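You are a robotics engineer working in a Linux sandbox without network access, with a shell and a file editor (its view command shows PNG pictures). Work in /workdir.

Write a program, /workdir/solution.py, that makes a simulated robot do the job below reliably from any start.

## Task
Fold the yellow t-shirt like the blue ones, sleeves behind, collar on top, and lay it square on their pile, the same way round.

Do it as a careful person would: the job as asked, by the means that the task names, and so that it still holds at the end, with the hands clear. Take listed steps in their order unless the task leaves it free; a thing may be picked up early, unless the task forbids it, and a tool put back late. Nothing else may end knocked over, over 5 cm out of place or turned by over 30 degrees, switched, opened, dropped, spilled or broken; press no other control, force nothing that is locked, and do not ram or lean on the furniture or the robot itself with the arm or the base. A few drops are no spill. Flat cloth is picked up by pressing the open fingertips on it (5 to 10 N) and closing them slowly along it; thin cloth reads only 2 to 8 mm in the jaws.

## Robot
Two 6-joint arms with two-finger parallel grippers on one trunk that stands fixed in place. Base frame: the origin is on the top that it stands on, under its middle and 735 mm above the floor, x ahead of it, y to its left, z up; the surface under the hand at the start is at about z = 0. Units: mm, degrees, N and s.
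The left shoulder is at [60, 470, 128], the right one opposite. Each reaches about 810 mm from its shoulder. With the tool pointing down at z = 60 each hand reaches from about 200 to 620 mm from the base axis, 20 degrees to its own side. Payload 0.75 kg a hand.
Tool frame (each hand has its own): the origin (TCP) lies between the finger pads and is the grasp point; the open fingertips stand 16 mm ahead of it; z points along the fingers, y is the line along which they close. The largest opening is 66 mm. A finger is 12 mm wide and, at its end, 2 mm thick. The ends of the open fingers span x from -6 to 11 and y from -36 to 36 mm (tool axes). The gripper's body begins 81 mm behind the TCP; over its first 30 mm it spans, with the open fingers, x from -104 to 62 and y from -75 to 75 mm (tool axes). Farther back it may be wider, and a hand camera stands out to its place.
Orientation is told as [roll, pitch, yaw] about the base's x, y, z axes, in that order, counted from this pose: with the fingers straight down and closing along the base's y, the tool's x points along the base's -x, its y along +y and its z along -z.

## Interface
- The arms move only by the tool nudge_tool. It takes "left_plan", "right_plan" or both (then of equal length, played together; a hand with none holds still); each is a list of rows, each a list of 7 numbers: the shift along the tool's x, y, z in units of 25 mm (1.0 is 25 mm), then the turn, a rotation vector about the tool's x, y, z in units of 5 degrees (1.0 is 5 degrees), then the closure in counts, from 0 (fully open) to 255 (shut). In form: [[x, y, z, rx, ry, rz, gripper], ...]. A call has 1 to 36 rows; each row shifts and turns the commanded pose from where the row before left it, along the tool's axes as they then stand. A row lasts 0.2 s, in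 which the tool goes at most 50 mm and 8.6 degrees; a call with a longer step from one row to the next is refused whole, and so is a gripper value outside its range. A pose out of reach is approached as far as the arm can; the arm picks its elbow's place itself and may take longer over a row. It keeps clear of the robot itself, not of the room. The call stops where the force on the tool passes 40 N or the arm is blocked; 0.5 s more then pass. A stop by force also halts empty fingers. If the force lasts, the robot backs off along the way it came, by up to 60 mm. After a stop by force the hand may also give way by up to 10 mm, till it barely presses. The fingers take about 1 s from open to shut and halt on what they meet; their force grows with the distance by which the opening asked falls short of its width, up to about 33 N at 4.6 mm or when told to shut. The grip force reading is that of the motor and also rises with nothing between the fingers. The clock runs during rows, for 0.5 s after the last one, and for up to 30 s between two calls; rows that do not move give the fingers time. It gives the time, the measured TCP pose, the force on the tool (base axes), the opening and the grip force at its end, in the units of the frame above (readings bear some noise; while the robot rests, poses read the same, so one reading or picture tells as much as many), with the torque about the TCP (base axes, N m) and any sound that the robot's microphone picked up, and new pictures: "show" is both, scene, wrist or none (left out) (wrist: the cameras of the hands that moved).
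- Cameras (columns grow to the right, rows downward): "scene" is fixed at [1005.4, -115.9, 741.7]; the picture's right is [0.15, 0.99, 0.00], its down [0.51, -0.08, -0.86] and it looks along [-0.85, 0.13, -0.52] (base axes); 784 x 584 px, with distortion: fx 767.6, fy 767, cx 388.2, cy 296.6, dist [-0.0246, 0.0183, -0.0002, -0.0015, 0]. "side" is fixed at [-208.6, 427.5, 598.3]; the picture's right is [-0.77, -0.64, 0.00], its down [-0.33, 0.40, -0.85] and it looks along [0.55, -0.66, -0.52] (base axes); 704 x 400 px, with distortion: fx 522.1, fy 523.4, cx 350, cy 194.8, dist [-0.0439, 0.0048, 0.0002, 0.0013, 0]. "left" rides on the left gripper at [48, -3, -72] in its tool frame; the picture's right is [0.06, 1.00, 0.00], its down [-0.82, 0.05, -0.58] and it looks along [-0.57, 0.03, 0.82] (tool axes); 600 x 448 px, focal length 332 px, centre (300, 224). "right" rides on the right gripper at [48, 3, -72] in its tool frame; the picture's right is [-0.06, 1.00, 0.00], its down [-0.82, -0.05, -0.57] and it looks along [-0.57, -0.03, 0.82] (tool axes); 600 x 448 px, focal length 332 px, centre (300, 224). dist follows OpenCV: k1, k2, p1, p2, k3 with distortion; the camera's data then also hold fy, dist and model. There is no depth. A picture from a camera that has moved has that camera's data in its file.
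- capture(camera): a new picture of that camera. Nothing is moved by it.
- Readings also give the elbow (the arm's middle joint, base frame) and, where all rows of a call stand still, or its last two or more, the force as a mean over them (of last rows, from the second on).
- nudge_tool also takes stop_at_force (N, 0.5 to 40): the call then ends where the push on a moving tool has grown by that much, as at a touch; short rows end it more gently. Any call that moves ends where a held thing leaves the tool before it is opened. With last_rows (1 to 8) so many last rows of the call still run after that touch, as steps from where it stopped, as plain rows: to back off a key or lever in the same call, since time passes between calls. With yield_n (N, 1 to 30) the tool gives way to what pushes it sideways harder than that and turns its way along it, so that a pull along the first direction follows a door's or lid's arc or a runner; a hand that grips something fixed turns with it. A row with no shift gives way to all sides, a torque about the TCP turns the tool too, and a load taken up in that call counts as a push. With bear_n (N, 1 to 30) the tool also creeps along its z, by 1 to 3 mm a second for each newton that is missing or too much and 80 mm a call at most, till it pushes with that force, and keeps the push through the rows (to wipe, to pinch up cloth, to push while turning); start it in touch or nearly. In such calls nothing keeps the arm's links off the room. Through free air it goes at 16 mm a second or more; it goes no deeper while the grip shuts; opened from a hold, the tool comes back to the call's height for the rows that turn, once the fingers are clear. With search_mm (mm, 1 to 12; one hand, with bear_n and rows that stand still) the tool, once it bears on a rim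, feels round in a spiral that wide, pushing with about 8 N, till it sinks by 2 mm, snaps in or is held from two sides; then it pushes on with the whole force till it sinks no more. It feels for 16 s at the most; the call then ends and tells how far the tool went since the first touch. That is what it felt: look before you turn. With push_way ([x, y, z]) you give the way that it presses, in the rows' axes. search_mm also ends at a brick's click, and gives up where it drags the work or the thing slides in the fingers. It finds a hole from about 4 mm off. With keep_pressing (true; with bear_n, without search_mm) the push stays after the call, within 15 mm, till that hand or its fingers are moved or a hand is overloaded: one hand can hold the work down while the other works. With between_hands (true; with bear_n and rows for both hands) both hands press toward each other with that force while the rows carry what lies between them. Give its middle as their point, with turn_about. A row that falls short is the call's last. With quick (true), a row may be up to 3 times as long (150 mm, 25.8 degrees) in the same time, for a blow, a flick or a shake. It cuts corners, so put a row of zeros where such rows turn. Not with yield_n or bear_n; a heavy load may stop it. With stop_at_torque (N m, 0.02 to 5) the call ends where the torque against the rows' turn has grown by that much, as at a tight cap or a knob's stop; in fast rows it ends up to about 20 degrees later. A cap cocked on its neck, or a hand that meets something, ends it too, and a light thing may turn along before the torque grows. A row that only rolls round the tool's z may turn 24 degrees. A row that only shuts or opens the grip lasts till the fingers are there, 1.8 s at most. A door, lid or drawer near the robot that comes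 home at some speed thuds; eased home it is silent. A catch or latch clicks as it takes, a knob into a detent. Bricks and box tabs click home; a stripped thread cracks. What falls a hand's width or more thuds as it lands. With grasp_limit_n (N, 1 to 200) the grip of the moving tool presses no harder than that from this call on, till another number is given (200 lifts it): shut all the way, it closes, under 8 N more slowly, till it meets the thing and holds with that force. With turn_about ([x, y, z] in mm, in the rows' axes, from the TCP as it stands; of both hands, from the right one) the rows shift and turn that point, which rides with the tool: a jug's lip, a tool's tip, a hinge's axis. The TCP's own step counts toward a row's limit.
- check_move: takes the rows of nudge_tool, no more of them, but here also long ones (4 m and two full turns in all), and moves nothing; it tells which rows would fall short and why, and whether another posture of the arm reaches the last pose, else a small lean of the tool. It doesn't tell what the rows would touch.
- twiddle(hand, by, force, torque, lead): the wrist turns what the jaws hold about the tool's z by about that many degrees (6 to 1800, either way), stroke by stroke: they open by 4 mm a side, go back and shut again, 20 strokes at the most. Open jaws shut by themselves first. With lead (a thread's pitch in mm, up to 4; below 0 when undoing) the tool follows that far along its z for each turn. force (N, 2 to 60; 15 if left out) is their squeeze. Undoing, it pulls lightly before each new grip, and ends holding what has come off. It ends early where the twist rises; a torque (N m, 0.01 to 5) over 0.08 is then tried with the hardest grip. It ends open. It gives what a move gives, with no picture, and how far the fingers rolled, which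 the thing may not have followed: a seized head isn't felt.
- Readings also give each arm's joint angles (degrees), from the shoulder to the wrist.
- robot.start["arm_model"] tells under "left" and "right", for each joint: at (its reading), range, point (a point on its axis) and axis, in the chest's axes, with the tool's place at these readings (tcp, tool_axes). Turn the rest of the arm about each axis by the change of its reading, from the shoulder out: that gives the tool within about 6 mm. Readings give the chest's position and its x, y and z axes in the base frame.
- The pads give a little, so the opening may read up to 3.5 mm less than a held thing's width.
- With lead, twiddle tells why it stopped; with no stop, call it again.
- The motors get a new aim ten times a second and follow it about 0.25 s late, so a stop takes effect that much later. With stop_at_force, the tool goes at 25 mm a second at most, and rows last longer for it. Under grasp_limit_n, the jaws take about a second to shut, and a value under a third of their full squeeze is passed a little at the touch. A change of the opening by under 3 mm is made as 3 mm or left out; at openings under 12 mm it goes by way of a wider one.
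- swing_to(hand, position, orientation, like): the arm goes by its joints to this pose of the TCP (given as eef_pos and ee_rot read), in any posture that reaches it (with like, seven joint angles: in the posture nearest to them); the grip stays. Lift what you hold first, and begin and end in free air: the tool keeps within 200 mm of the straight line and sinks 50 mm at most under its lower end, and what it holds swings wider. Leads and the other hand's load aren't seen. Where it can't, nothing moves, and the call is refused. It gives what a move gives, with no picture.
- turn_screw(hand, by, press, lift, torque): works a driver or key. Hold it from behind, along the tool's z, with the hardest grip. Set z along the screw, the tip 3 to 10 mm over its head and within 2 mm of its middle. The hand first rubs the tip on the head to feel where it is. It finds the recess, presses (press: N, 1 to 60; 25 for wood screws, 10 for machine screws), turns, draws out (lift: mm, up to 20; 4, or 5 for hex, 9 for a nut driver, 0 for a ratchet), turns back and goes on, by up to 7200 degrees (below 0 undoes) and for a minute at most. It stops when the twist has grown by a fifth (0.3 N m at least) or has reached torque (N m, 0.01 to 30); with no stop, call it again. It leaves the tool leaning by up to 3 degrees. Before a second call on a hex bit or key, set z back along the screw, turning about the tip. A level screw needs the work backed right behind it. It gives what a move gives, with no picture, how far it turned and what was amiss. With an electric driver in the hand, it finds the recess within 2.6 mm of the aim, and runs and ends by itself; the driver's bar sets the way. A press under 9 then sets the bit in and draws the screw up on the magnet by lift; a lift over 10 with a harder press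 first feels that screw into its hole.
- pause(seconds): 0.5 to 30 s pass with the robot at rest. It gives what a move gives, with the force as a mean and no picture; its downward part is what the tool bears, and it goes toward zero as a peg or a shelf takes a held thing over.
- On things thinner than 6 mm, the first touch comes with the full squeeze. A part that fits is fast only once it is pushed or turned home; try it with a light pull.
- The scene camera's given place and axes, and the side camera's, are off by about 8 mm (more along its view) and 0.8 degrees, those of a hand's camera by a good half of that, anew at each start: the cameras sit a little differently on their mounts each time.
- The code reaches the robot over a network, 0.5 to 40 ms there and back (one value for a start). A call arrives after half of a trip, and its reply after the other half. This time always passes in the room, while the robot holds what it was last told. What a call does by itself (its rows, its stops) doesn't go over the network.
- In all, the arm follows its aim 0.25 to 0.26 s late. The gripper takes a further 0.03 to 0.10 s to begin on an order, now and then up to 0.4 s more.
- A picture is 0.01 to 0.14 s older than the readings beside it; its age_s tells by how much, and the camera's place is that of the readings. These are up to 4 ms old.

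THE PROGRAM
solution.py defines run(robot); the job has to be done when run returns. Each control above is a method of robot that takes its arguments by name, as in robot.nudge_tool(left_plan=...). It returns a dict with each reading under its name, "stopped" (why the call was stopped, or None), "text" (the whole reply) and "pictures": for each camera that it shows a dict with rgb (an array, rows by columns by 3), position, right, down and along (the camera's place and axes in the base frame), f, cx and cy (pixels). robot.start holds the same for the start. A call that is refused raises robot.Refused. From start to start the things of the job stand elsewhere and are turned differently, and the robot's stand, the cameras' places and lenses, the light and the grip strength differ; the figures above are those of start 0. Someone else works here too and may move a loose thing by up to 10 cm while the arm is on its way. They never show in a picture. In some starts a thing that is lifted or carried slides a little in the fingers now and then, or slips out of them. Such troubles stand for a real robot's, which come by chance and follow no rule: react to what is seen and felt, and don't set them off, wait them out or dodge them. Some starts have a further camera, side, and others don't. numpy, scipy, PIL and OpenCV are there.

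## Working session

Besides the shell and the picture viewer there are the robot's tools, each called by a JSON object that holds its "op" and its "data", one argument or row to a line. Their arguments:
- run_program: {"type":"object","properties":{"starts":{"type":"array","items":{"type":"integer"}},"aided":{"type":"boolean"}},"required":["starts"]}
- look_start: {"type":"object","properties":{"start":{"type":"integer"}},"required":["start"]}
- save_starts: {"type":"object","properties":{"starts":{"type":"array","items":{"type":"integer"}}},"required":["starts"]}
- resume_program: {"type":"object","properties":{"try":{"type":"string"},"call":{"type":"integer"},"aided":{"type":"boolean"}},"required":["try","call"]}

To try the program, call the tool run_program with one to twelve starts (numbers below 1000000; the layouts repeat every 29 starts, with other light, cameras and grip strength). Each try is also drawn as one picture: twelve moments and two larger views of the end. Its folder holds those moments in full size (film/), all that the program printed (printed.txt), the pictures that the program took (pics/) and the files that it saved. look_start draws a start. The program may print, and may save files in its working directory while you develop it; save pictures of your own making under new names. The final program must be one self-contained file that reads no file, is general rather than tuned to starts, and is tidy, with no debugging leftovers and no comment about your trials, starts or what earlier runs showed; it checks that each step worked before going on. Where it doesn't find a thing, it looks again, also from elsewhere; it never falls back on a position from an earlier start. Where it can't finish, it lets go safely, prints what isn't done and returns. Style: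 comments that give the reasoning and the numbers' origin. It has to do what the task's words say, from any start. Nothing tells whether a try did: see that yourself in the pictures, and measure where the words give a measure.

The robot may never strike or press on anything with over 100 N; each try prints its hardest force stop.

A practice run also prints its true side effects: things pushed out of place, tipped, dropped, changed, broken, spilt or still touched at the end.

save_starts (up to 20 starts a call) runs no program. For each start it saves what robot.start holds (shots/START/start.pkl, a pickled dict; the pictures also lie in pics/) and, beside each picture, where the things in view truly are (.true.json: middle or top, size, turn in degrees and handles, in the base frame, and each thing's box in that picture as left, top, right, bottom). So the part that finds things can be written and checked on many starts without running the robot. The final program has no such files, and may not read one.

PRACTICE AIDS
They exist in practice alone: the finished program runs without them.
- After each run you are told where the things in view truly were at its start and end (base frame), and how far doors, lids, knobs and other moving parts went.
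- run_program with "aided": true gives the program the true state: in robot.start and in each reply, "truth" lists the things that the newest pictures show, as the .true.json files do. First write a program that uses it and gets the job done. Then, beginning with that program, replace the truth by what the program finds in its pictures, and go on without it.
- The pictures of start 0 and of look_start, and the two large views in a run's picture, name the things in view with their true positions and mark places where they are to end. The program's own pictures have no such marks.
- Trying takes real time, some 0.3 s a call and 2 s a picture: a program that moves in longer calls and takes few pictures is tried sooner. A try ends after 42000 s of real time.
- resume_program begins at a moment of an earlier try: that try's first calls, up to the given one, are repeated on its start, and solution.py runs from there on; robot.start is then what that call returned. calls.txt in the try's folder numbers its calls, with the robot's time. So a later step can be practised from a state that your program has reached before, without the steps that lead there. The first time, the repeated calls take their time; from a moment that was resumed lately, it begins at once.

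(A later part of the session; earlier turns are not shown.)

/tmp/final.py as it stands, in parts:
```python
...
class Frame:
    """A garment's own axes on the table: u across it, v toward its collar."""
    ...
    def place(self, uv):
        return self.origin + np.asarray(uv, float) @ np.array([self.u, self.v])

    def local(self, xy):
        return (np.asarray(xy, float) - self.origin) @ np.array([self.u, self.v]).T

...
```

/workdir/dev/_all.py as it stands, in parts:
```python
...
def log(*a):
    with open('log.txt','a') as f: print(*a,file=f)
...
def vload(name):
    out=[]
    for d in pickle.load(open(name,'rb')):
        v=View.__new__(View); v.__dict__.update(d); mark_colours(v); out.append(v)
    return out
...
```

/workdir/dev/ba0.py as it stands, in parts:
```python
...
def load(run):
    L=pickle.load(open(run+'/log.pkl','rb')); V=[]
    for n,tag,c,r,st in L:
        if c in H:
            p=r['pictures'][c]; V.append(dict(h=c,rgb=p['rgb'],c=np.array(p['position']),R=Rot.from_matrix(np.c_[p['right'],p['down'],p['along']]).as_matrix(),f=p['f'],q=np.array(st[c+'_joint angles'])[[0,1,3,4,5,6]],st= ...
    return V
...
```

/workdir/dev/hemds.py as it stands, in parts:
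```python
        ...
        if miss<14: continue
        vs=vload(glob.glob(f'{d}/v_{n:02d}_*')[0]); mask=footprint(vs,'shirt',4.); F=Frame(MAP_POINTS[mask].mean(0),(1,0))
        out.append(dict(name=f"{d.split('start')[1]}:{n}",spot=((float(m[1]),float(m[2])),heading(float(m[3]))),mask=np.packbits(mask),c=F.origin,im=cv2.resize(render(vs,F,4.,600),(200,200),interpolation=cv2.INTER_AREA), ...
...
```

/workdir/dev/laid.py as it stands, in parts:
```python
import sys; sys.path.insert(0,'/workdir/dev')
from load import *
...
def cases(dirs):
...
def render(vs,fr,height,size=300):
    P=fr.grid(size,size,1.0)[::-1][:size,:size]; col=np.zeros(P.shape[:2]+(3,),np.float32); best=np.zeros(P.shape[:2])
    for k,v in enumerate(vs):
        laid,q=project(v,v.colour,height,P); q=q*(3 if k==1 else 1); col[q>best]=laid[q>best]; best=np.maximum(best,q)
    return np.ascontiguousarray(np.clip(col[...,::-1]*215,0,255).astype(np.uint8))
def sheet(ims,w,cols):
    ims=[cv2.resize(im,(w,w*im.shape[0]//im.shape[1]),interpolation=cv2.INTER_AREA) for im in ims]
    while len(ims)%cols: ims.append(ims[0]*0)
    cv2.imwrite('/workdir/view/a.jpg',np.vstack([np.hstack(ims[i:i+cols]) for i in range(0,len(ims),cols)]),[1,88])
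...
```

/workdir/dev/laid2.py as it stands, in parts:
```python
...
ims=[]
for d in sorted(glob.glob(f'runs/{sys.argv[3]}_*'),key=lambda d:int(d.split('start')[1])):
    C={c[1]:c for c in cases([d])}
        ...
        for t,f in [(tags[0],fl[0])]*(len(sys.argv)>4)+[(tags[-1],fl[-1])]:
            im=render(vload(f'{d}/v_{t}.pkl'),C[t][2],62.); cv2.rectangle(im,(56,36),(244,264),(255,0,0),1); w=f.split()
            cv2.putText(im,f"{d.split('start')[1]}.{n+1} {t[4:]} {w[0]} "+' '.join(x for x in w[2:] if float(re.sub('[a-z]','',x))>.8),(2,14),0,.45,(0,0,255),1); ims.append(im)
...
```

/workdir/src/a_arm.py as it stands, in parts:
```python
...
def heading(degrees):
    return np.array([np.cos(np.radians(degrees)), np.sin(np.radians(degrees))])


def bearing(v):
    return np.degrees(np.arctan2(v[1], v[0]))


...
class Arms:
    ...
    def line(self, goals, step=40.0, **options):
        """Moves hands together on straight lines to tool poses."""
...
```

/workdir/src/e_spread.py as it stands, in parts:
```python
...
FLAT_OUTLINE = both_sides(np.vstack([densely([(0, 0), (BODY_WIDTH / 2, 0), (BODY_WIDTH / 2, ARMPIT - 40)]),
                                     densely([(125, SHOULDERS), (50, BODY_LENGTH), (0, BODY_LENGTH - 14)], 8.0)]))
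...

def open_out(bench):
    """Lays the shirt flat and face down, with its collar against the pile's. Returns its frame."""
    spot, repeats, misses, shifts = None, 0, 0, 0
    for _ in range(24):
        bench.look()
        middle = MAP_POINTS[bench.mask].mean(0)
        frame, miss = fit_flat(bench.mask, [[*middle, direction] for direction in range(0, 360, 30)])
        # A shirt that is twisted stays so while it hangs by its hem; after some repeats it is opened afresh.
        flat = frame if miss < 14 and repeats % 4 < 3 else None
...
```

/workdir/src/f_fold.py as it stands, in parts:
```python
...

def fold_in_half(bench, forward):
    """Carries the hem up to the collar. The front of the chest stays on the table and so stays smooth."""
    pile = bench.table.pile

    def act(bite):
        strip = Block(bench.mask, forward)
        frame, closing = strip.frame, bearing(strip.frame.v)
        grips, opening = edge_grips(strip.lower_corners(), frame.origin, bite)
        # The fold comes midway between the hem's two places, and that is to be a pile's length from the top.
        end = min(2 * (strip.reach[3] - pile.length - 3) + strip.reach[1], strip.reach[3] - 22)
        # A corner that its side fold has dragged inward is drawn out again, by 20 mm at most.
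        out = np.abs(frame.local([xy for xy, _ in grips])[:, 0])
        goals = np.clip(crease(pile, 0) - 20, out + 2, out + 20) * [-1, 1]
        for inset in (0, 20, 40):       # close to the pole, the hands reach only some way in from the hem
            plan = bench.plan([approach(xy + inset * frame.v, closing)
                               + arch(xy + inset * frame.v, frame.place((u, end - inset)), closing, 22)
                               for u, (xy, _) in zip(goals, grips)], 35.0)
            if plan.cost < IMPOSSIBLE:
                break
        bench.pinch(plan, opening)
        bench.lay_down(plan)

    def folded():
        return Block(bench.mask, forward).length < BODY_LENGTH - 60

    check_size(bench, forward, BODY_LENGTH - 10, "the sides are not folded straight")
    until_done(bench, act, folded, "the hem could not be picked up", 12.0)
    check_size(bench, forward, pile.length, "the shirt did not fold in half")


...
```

```bash
cd /workdir && for m in 0 1 2; do echo "== mode $m"; for d in runs/032_*; do s=${d#*start}; [ $((s%3)) = $m ] || continue; echo "-- $s $(grep -E '^(PAT|TROUBLE)' $d/log.txt | cut -c1-50 | tr '\n' ' ')"; paste <(grep FAULTS $d/log.txt) <(grep "TRUTH in" $d/log.txt | sed "s/.*top_z': //; s/,.*//") | sed -n '1p;2p;$p'; done; done; python3 dev/asym.py 032
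```

```text
== mode 0
-- 195 TROUBLE Trouble('a pinch came up empty') ['fold_si PAT 45 45 12 22 PAT 65 65 12 11 TROUBLE Trouble('something sticks out') ['succeeds 
FAULTS 174 235 col0.41 pile0.00 size0.95 edge1.07 out1.73 sq1.06 smooth0.54	83.0
FAULTS 182 235 col0.36 pile0.00 size0.92 edge1.14 out1.69 sq0.65 smooth0.35	75.0
FAULTS 180 235 col0.35 pile0.00 size1.05 edge1.25 out1.89 sq0.80 smooth0.35	75.0
-- 198 TROUBLE Trouble('a pinch came up empty') ['fold_si PAT 45 45 12 24 PAT 65 65 12 11 
FAULTS 174 221 col1.01 pile0.00 size0.54 edge0.35 out0.91 sq0.73 smooth0.59	87.0
FAULTS 175 226 col0.55 pile0.00 size0.50 edge0.35 out0.85 sq0.61 smooth0.36	80.0
FAULTS 174 226 col0.45 pile0.00 size0.54 edge0.33 out0.75 sq0.54 smooth0.37	79.0
-- 201 PAT 45 45 12 21 PAT 65 65 12 10 
FAULTS 166 227 col0.39 pile0.00 size0.87 edge0.45 out0.59 sq0.26 smooth0.44	85.0
FAULTS 170 227 col0.36 pile0.00 size0.71 edge0.53 out0.59 sq0.33 smooth0.39	82.0
FAULTS 171 227 col0.40 pile0.00 size0.67 edge0.51 out0.64 sq0.33 smooth0.37	82.0
-- 204 TROUBLE Trouble('a pinch came up empty') ['until_d PAT 45 45 12 20 PAT 65 65 12 15 
FAULTS 169 226 col0.36 pile0.00 size0.75 edge0.47 out0.92 sq0.53 smooth0.46	86.0
FAULTS 173 229 col0.27 pile0.00 size0.59 edge0.49 out0.72 sq0.36 smooth0.46	79.0
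FAULTS 174 230 col0.32 pile0.00 size0.55 edge0.49 out0.72 sq0.34 smooth0.44	79.0
== mode 1
-- 196 PAT 45 70 15 17 
FAULTS 177 213 col0.14 pile0.00 size0.44 edge0.14 out0.54 sq0.32 smooth0.65	83.0
FAULTS 187 207 col0.33 pile0.00 size0.64 edge0.73 out1.02 sq0.68 smooth0.39	80.0
FAULTS 179 210 col0.59 pile0.00 size0.37 edge0.42 out0.75 sq0.62 smooth0.43	80.0
-- 199 PAT 45 70 15 18 TROUBLE Trouble('something sticks out') ['succeeds 
FAULTS 172 220 col0.64 pile0.00 size0.90 edge1.30 out1.97 sq1.49 smooth0.97	85.0
FAULTS 182 217 col0.91 pile0.00 size1.04 edge1.33 out2.02 sq1.20 smooth1.18	84.0
FAULTS 181 216 col0.95 pile0.00 size0.81 edge1.14 out1.70 sq1.05 smooth1.02	84.0
-- 202 PAT 45 70 15 25 
FAULTS 173 236 col0.36 pile0.00 size1.00 edge0.75 out1.59 sq0.64 smooth0.51	86.0
FAULTS 176 228 col0.41 pile0.00 size0.78 edge0.92 out1.39 sq0.72 smooth0.29	78.0
FAULTS 175 230 col0.33 pile0.00 size0.60 edge0.40 out0.66 sq0.22 smooth0.46	78.0
-- 208 PAT 45 70 15 18 TROUBLE Trouble('something sticks out') ['succeeds 
FAULTS 182 233 col0.38 pile0.00 size1.01 edge0.75 out1.05 sq0.74 smooth0.58	80.0
FAULTS 190 229 col0.33 pile0.00 size0.96 edge0.70 out0.96 sq0.42 smooth0.50	78.0
FAULTS 188 229 col0.23 pile0.00 size0.76 edge0.92 out1.34 sq0.58 smooth0.75	79.0
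== mode 2
-- 194 PAT 45 90 22 46 TROUBLE Trouble('something sticks out') ['succeeds 
FAULTS 178 216 col1.50 pile0.00 size0.47 edge0.69 out1.26 sq1.24 smooth0.87	96.0
FAULTS 176 226 col1.77 pile0.00 size0.54 edge0.80 out1.13 sq0.84 smooth0.67	81.0
FAULTS 169 228 col1.73 pile0.00 size0.79 edge0.99 out1.83 sq1.30 smooth0.62	81.0
-- 197 PAT 45 90 22 18 
FAULTS 186 226 col0.33 pile0.00 size0.74 edge0.67 out0.92 sq0.45 smooth0.35	79.0
FAULTS 200 222 col0.42 pile0.00 size1.27 edge1.18 out1.77 sq0.55 smooth0.40	77.0
FAULTS 182 224 col0.56 pile0.00 size0.48 edge0.32 out0.62 sq0.34 smooth0.54	82.0
-- 200 PAT 45 90 22 48 TROUBLE Trouble("the shirt is not of the pile's si 
FAULTS 195 224 col0.20 pile0.00 size1.55 edge0.92 out1.34 sq1.00 smooth0.63	84.0
FAULTS 197 226 col0.24 pile0.00 size1.53 edge0.92 out1.34 sq0.91 smooth0.42	77.0
FAULTS 195 223 col0.41 pile0.00 size1.11 edge0.58 out0.76 sq0.76 smooth0.39	80.0
-- 203 PAT 45 90 22 17 TROUBLE Trouble('something sticks out') ['succeeds 
FAULTS 182 232 col0.16 pile0.00 size0.60 edge1.44 out2.21 sq0.40 smooth0.94	81.0
FAULTS 182 222 col0.43 pile0.00 size0.60 edge1.51 out2.32 sq0.42 smooth0.70	76.0
FAULTS 182 222 col0.43 pile0.00 size0.60 edge1.51 out2.32 sq0.42 smooth0.70	76.0
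32/194.1  0 g [-57  57] dv 5 sh [-2  2] fold -2.6 | neck -17 hem [-4 87] mid [-85 114] sh [-83  50] u0 -2
32/195.1  1 g [-45  22] dv 4 sh [-9 20] fold  0.5 | neck 0 hem [-53 109] mid [-91 120] sh [-88  94] u0 1
32/196.1  0 g [-56  53] dv -1 sh [-2  5] fold  4.4 | neck -1 hem [-64  82] mid [-95  95] sh [-89  85] u0 2
32/197.1  0 g [-37  54] dv -2 sh [-20   4] fold  2.4 | neck 18 hem [-61  69] mid [-95 111] sh [-91  96] u0 0
32/198.1  1 g [-59  34] dv 5 sh [-2 20] fold -2.9 | neck -6 hem [-62  68] mid [-96  99] sh [-82  99] u0 -5
32/199.1  0 g [-50  17] dv 4 sh [-7 20] fold -5.0 | neck 4 hem [-40 126] mid [-96 112] sh [-88  48] u0 13
32/200.1  1 g [-56  29] dv 0 sh [-2 20] fold -3.3 | neck -12 hem [-69  80] mid [-117  103] sh [-124   66] u0 6
32/201.1  0 g [-47  44] dv -4 sh [-11  14] fold  1.4 | neck 0 hem [-32  46] mid [-86  85] sh [-92  74] u0 9
32/202.1  1 g [-43  35] dv -2 sh [-10  18] fold -1.0 | neck 4 hem [-26 112] mid [-80 120] sh [-77  86] u0 -7
32/203.1  1 g [-57  64] dv -3 sh [-2  2] fold  3.1 | neck 0 hem [-36 112] mid [-89 115] sh [-83  92] u0 16
32/204.1  0 g [-52  47] dv 0 sh [-6 11] fold -0.2 | neck 18 hem [-22  72] mid [-86 103] sh [-78  72] u0 2
32/208.1  0 g [-57  45] dv 2 sh [-2 12] fold -5.0 | neck -4 hem [-34  88] mid [-101  102] sh [-110   71] u0 10
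```

```bash
cd /workdir && cat > dev/pat.py <<'EOF'
import sys; sys.path.insert(0,'/workdir/dev')
from laid import *
ims=[]
for d in sorted(glob.glob(f'runs/{sys.argv[3]}_*'),key=lambda d:(int(d.split('start')[1])%3,d)):
    C={c[1]:c for c in cases([d])}
    for t in ('laid1','laid2'):
        im=render(vload(f'{d}/v_{t}.pkl'),C[t][2],62.); cv2.rectangle(im,(56,36),(244,264),(255,0,0),1)
        cv2.putText(im,f"{d.split('start')[1]} {t}",(2,14),0,.45,(0,0,255),1); ims.append(im)
sheet(ims,int(sys.argv[1]),int(sys.argv[2]))
EOF
python3 dev/pat.py 250 8 032
```

```text
(no output)
```

View /workdir/view/a.jpg

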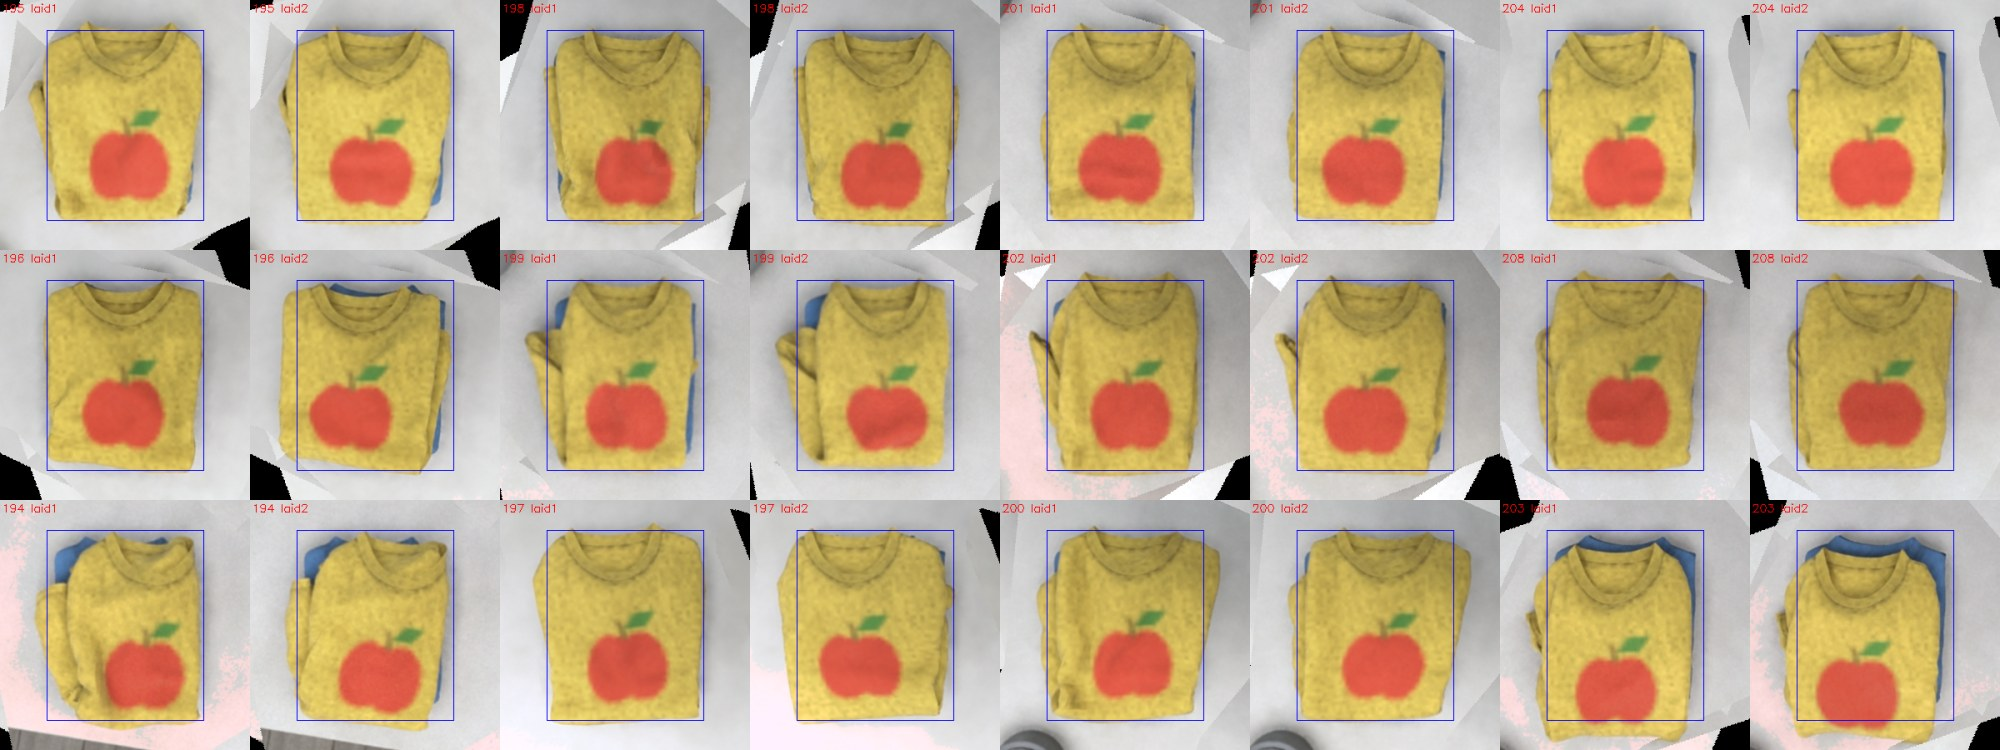

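```bash
cd /workdir && python3 dev/tri.py 480 4 032; cat dev/laid.py | head -30
```

```text
import sys; sys.path.insert(0,'/workdir/dev')
from load import *
# laid.py TILE COLS dirs... : laid packets in the pile's frame as the program found it
def cases(dirs):
    for d in [d for a in dirs for d in sorted(glob.glob(a),key=lambda d:(d.split('_start')[0],int(d.split('_start')[1])))]:
        fr=tp=None
        for l in open(d+'/log.txt'):
            m=re.match(r'(?:FOUND|PILE) \[\s*(-?[\d.]+)\s+(-?[\d.]+)\] (-?\d+)',l)
            if m: fr=Frame((float(m[1]),float(m[2])),heading(float(m[3])))
            if l.startswith('PILE'): h=float(l.split('[[')[0].split()[-1])
            if l.startswith('TURNING_PLAN'): tp=l.split()[1]
            m=re.match(r'MEASURE (laid\d*)',l)
            if m: yield d,m[1],fr,h,tp
def render(vs,fr,height,size=300):
    P=fr.grid(size,size,1.0)[::-1][:size,:size]; col=np.zeros(P.shape[:2]+(3,),np.float32); best=np.zeros(P.shape[:2])
    for k,v in enumerate(vs):
        laid,q=project(v,v.colour,height,P); q=q*(3 if k==1 else 1); col[q>best]=laid[q>best]; best=np.maximum(best,q)
    return np.ascontiguousarray(np.clip(col[...,::-1]*215,0,255).astype(np.uint8))
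def sheet(ims,w,cols):
    ims=[cv2.resize(im,(w,w*im.shape[0]//im.shape[1]),interpolation=cv2.INTER_AREA) for im in ims]
    while len(ims)%cols: ims.append(ims[0]*0)
    cv2.imwrite('/workdir/view/a.jpg',np.vstack([np.hstack(ims[i:i+cols]) for i in range(0,len(ims),cols)]),[1,88])
if __name__=='__main__':
    ims=[]
    for d,tag,fr,h,tp in cases(sys.argv[3:]):
        im=render(vload(f'{d}/v_{tag}.pkl'),fr,62.); cv2.rectangle(im,(56,36),(244,264),(255,0,0),1)
        cv2.putText(im,f"{d[-11:].split('/')[-1].replace('_start','/')} {tag[4:]} {fr.origin.astype(int)} {bearing(fr.v):.0f} c{tp}",(2,14),0,.45,(0,0,255),1); ims.append(im)
    sheet(ims,int(sys.argv[1]),int(sys.argv[2]))
```

View /workdir/view/a.jpg

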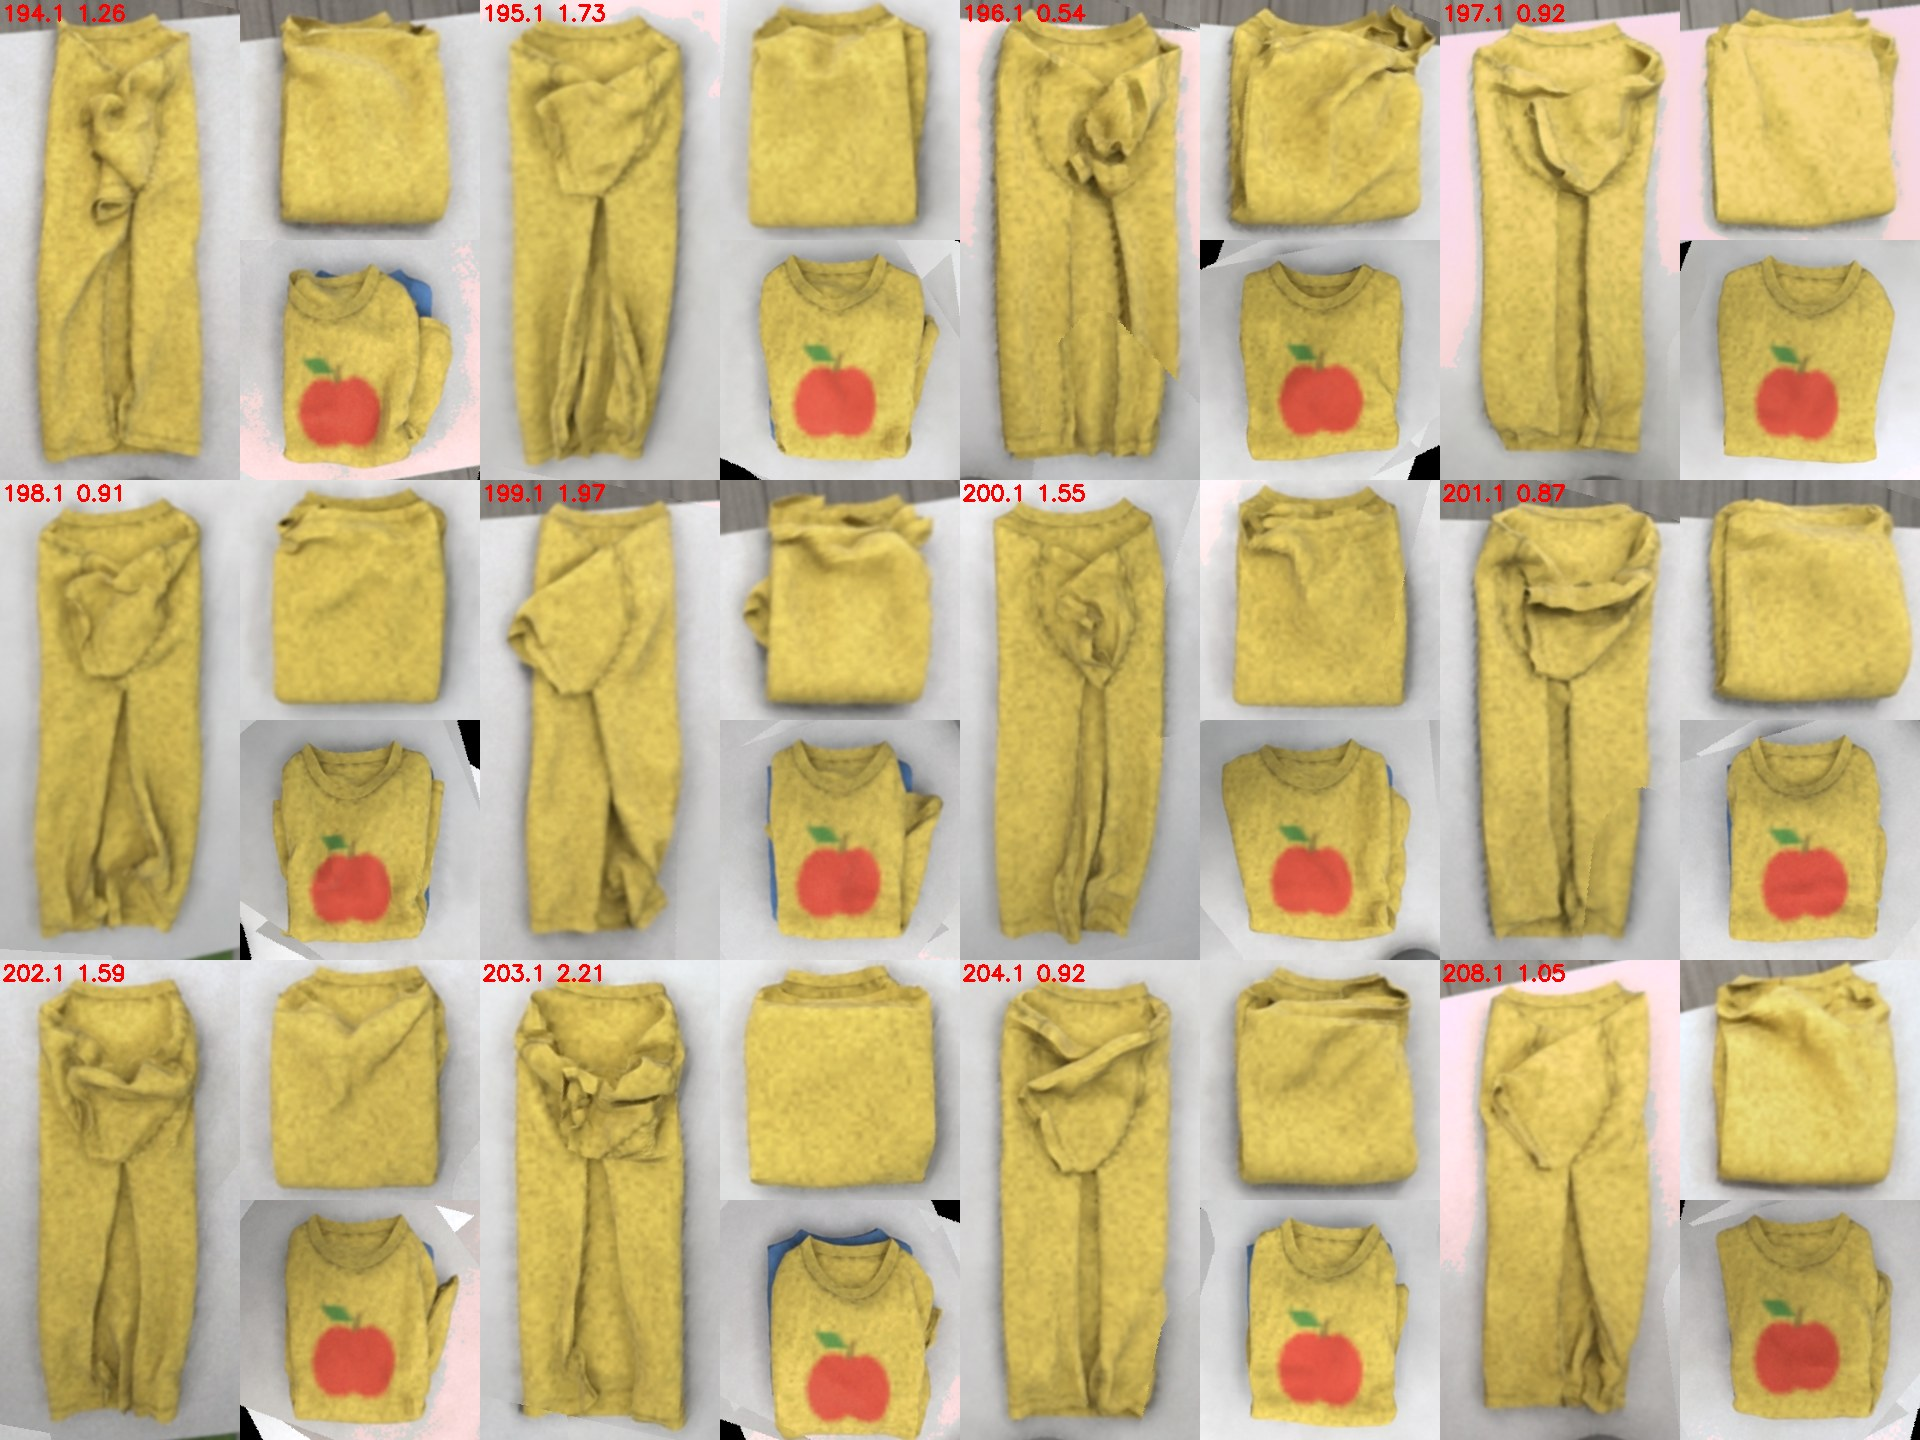

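```bash
cd /workdir && cat > dev/stages.py <<'EOF'
import sys; sys.path.insert(0,'/workdir/dev')
from laid import *
# stages.py TILE COLS RUN/start... : flat and each side-fold look in the FIRST flat frame, with the fitted frame and pinches
def stages(d):
    L=open(d+'/log.txt').read().split('\nFELT')[0]; looks=re.split(r'\n(?=LOOK)',L)
    k=max(i for i,l in enumerate(looks) if 'open_out' in l[:20])
    for l in looks[k:]:
        if 'fold_in_half' in l[:24]: break
        n=int(l.split()[1]); m=re.search(r'FIT_FLAT \[\s*(-?[\d.]+)\s+(-?[\d.]+)\] (-?\d+) ([\d.]+)',l)
        yield glob.glob(f'{d}/v_{n:02d}_*')[0],Frame((float(m[1]),float(m[2])),heading(float(m[3]))),float(m[4]),[eval(x) for x in re.findall(r'LOOSE_ENDS (\[.*\]) \(',l)],re.findall(r'(?:PINCH|PLAN) .*',l)
if __name__=='__main__':
  ims=[]
  for a in sys.argv[3:]:
    d='runs/%s_start%s'%tuple(a.split('/')); F0=None; row=[]
    for f,fr,miss,ends,pin in stages(d):
        F0=F0 or Frame(fr.place((0,215)),fr.v); vs=vload(f); im=render(vs[:1]+vs[:1]+vs[1:],F0,5.,500)
        px=lambda uv:np.int32(F0.local(fr.place(uv))*[1,-1]+250)
        for p in px(FLAT_OUTLINE): cv2.circle(im,tuple(p),1,(255,0,0),-1)
        for s in(-1,1): cv2.line(im,tuple(px((s*78,0))),tuple(px((s*86,395))),(0,128,0),1)
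        for e in ends[-1] if ends else []:
            cv2.circle(im,tuple(px(e[0])),4,(0,0,255),-1); u,v=e[1]; cv2.circle(im,tuple(px((2*np.sign(u)*np.interp(v,[0,395],[78,86])-u,v))),4,(255,0,255),-1)
        cv2.putText(im,f'{a} {miss}',(2,20),0,.7,(0,0,255),2); row.append(im); print(a,fr.origin,round(bearing(fr.v)),miss,ends[-1:],[p[:130] for p in pin if 'PINCH' in p][:1] if ends and ends[-1] else '')
    ims+=(row+[row[0]*0]*4)[:4] if len(row)<5 else row[:2]+row[-2:]
  sheet(ims,int(sys.argv[1]),int(sys.argv[2]))
EOF
python3 dev/stages.py 330 4 032/199 032/208 032/195 032/200 031/192
```

```text
032/199 [100. -34.] 3 5.1 [[[[-220.0, 305.0], [-220.0, 309.0]], [[-139.0, 23.0], [-139.0, 23.0]]]] ['PINCH r w2.2 tip[116. 110.   6.] tilt[7. 2.] el41 l w5.8 tip[392. 194.   7.] tilt[24. -1.] el79']
032/199 [ 93. -40.] 1 9.2 [[[[228.0, 308.0], [244.0, 310.0]], [[143.0, 27.0], [143.0, 27.0]]]] ['PINCH l w4.1 tip[ 120. -192.    8.] tilt[35. -0.] el36 r w2.6 tip[ 408. -259.    3.] tilt[-1.  0.] el105']
032/199 [ 95. -30.] 1 7.7 [[]] 
032/208 [92. 19.] -8 5.5 [[[[-232.0, 308.0], [-235.0, 311.0]], [[-147.0, 18.0], [-147.0, 18.0]]]] ['PINCH r w2.2 tip[129. 167.   3.] tilt[35.  6.] el47 l w2.4 tip[429. 202.   6.] tilt[-0. -0.] el91']
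032/208 [81.  5.] -10 7.1 [[[[228.0, 325.0], [236.0, 318.0]], [[127.0, 26.0], [127.0, 26.0]]]] ['PINCH l w2.2 tip[  86. -127.   11.] tilt[15. -7.] el37 r w2.4 tip[ 365. -268.    2.] tilt[-1.  1.] el115']
032/208 [81. 10.] -6 4.6 [[]] 
032/195 [541.  17.] 174 5.8 [[[[-201.0, 320.0], [-209.0, 316.0]], [[-146.0, 23.0], [-146.0, 23.0]]]] ['PINCH l w25.1 tip[ 201. -148.   94.] tilt[24. 13.] el44 r w25.4 tip[ 503. -126.  100.] tilt[ 6. -6.] el56']
032/195 [543.  13.] 173 2.9 [[[[-203.0, 322.0], [-209.0, 317.0]], [[-136.0, 22.0], [-136.0, 22.0]]]] ['PINCH l w3.5 tip[ 204. -161.    8.] tilt[-26.  -2.] el39 r w3.5 tip[ 508. -116.    1.] tilt[-16.   1.] el67']
032/195 [550.   8.] 173 3.0 [[[[191.0, 322.0], [199.0, 317.0]], [[144.0, 20.0], [144.0, 20.0]]]] ['PINCH l w3.0 tip[254. 235.   5.] tilt[0. 0.] el128']
032/195 [552.  10.] 176 2.1 [[[[121.0, 26.0], [121.0, 26.0]]]] ['PINCH l w1.9 tip[533. 125.   8.] tilt[16.  1.] el64']
032/195 [551.   8.] 176 1.9 [[]] 
032/200 [549.  31.] 151 4.1 [[[[-206.0, 313.0], [-206.0, 313.0]], [[-153.0, 22.0], [-153.0, 22.0]]]] ['PINCH l w3.4 tip[179.   2.   5.] tilt[-16.  -0.] el95 r w2.3 tip[457. -90.   3.] tilt[-7.  1.] el62']
032/200 [555.  31.] 151 3.3 [[[[189.0, 320.0], [189.0, 316.0]], [[150.0, 15.0], [150.0, 15.0]]]] ['PINCH l w2.1 tip[366. 345.   5.] tilt[-1. -0.] el123']
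032/200 [557.  33.] 154 1.8 [[[[141.0, 24.0], [141.0, 24.0]]]] ['PINCH l w2.0 tip[599. 162.   8.] tilt[-25.  -0.] el68']
032/200 [543.   8.] 150 4.4 [[[[85.0, 19.0], [85.0, 19.0]]]] ['PINCH l w2.3 tip[568.  84.   9.] tilt[-25.  -0.] el59']
032/200 [545.   6.] 149 2.7 [[]] 
031/192 [100. -44.] -1 3.4 [[[[-207.0, 298.0], [-207.0, 306.0]], [[-150.0, 22.0], [-150.0, 22.0]]]] ['PINCH r w3.0 tip[126. 111.   5.] tilt[0. 2.] el41 l w3.5 tip[402. 153.   8.] tilt[-1. -0.] el88']
031/192 [ 91. -42.] -4 3.9 [[[[205.0, 289.0], [205.0, 300.0]], [[144.0, 18.0], [144.0, 18.0]]]] ['PINCH l w3.0 tip[  93. -191.   10.] tilt[35. -0.] el33 r w3.2 tip[ 363. -263.    5.] tilt[-0.  1.] el114']
031/192 [ 94. -15.] -7 3.5 [[]] 
```

View /workdir/view/a.jpg

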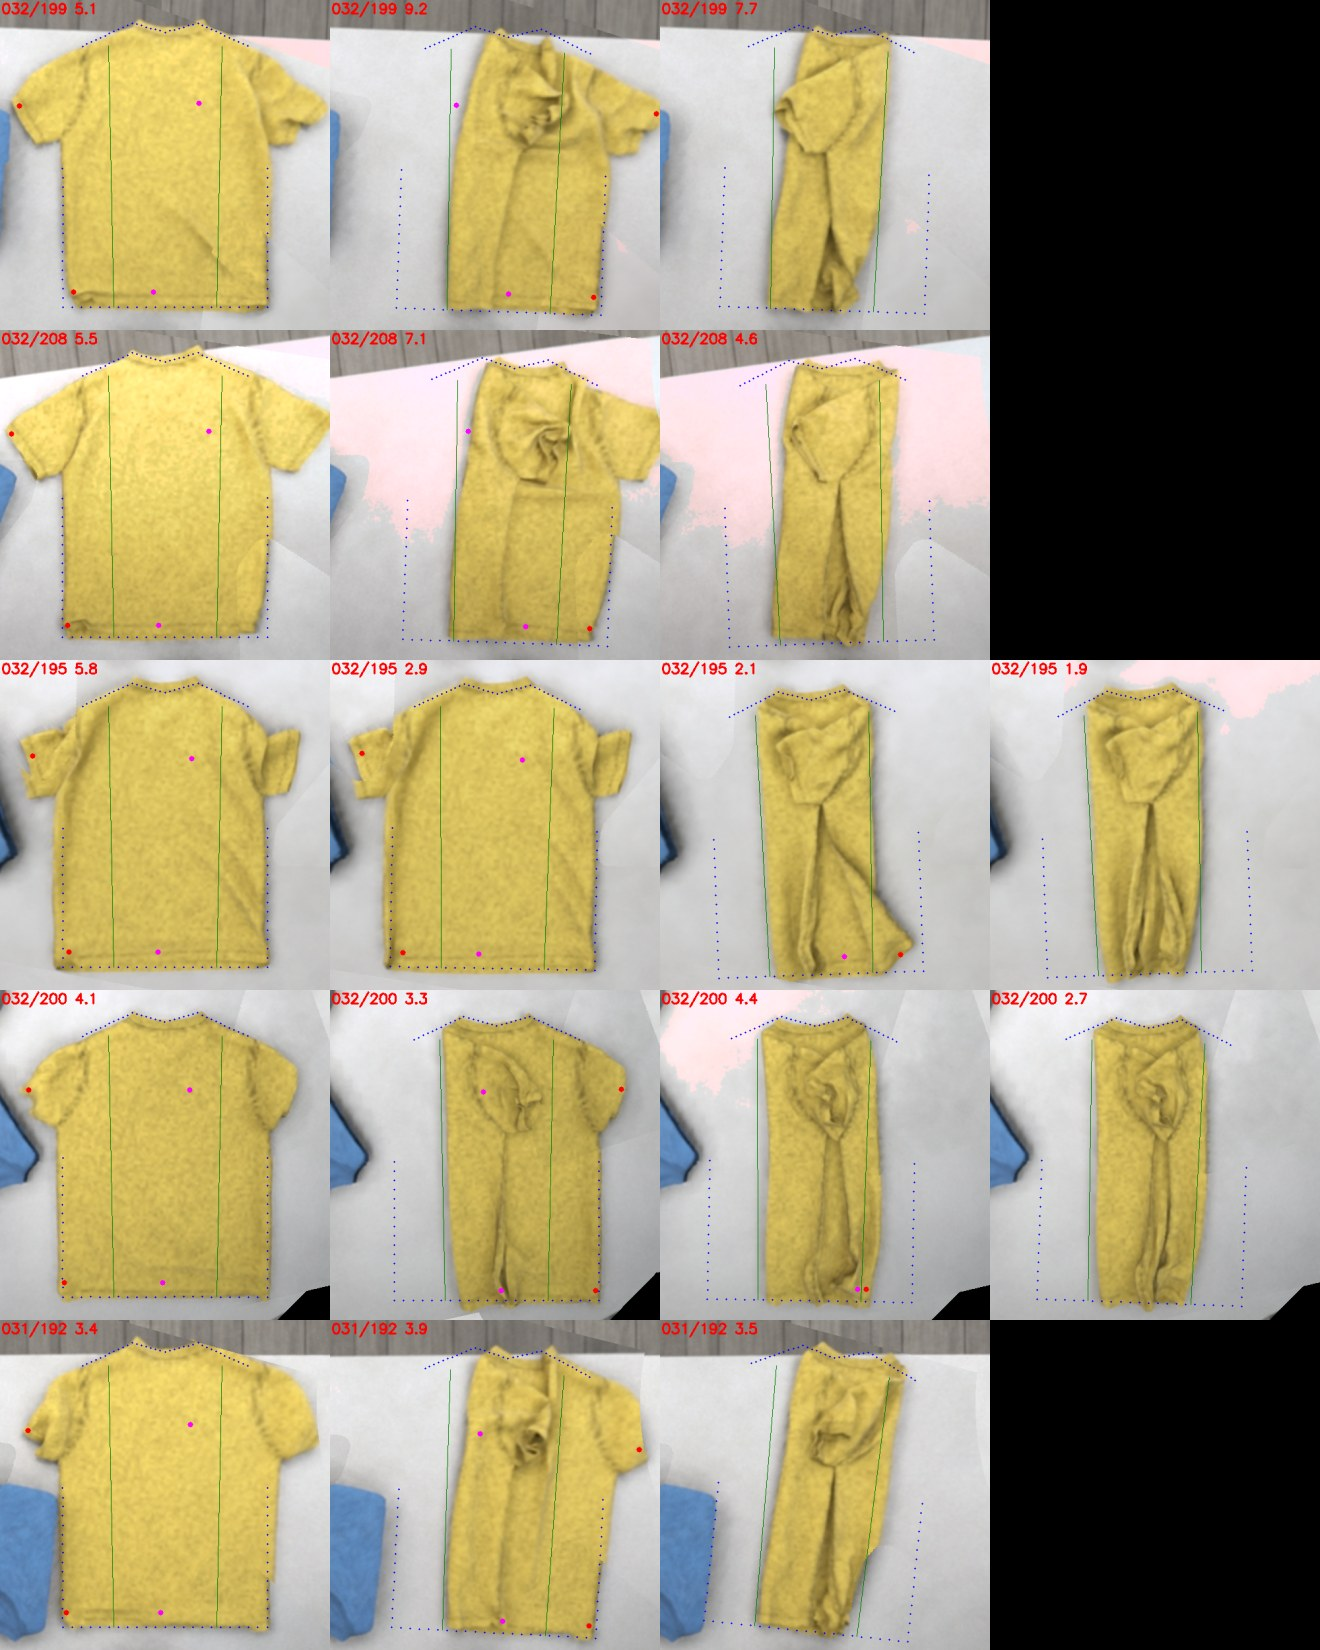

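```bash
cd /workdir && timeout 570 python3 dev/asym.py 026 027 028 031 032 > /tmp/asym.txt; python3 - <<'EOF'
import pickle,numpy as np
R=pickle.load(open('/workdir/dev/asym.pkl','rb'))
for run in ('26','27','28','31','32'):
  for B in (0,1):
    r=[x for x in R if x['name'].startswith(run) and x['B']==B]
    if r: print(run,B,len(r),*[f"{k} {np.round(np.nanmean([x[k] for x in r],0))}" for k in ('g','hem','mid','neck')],'necksd',round(np.std([x['neck'] for x in r])),'strip',np.round(np.nanmean([x['strip'] for x in r],0)).astype(int).tolist())
EOF
```

```text
26 0 7 g [[ -51. -201.]
 [  46. -204.]] hem [[-40. 156.]
 [ 56. 169.]] mid [-95.  91.] neck -4.0 necksd 6 strip [[-69, 66], [-71, 72], [-72, 76], [-77, 75], [-77, 75]]
26 1 5 g [[ -49. -200.]
 [  49. -205.]] hem [[-80. 168.]
 [ 81. 162.]] mid [-111.  110.] neck 2.0 necksd 14 strip [[-68, 70], [-81, 81], [-80, 81], [-79, 79], [-78, 80]]
27 0 6 g [[ -49. -201.]
 [  53. -205.]] hem [[-73. 161.]
 [ 67. 166.]] mid [-104.  101.] neck 2.0 necksd 12 strip [[-67, 71], [-72, 75], [-76, 79], [-81, 77], [-82, 77]]
27 1 8 g [[ -45. -205.]
 [  39. -206.]] hem [[-60. 167.]
 [ 56. 158.]] mid [-109.  103.] neck -8.0 necksd 18 strip [[-65, 62], [-77, 77], [-78, 79], [-78, 78], [-78, 79]]
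28 0 12 g [[ -50. -199.]
 [  38. -201.]] hem [[-76. 153.]
 [ 75. 164.]] mid [-107.  102.] neck 2.0 necksd 13 strip [[-70, 58], [-77, 78], [-79, 79], [-81, 78], [-79, 80]]
28 1 9 g [[ -54. -203.]
 [  42. -206.]] hem [[-68. 168.]
 [ 82. 170.]] mid [-104.  106.] neck -10.0 necksd 10 strip [[-74, 65], [-78, 78], [-78, 79], [-76, 77], [-75, 75]]
31 0 7 g [[ -50. -204.]
 [  46. -204.]] hem [[-66. 166.]
 [ 65. 167.]] mid [-104.  100.] neck -3.0 necksd 18 strip [[-70, 65], [-77, 76], [-79, 80], [-81, 80], [-79, 82]]
31 1 5 g [[ -50. -204.]
 [  40. -206.]] hem [[-54. 159.]
 [ 76. 166.]] mid [-96. 104.] neck -1.0 necksd 13 strip [[-70, 61], [-78, 78], [-77, 80], [-78, 79], [-79, 77]]
32 0 7 g [[ -51. -204.]
 [  46. -203.]] hem [[-37. 159.]
 [ 82. 164.]] mid [-92. 104.] neck 3.0 necksd 12 strip [[-71, 67], [-77, 77], [-76, 78], [-80, 78], [-75, 77]]
32 1 5 g [[ -52. -207.]
 [  37. -206.]] hem [[-49. 153.]
 [ 96. 162.]] mid [-95. 112.] neck -3.0 necksd 6 strip [[-72, 59], [-77, 74], [-76, 78], [-77, 77], [-77, 77]]
```

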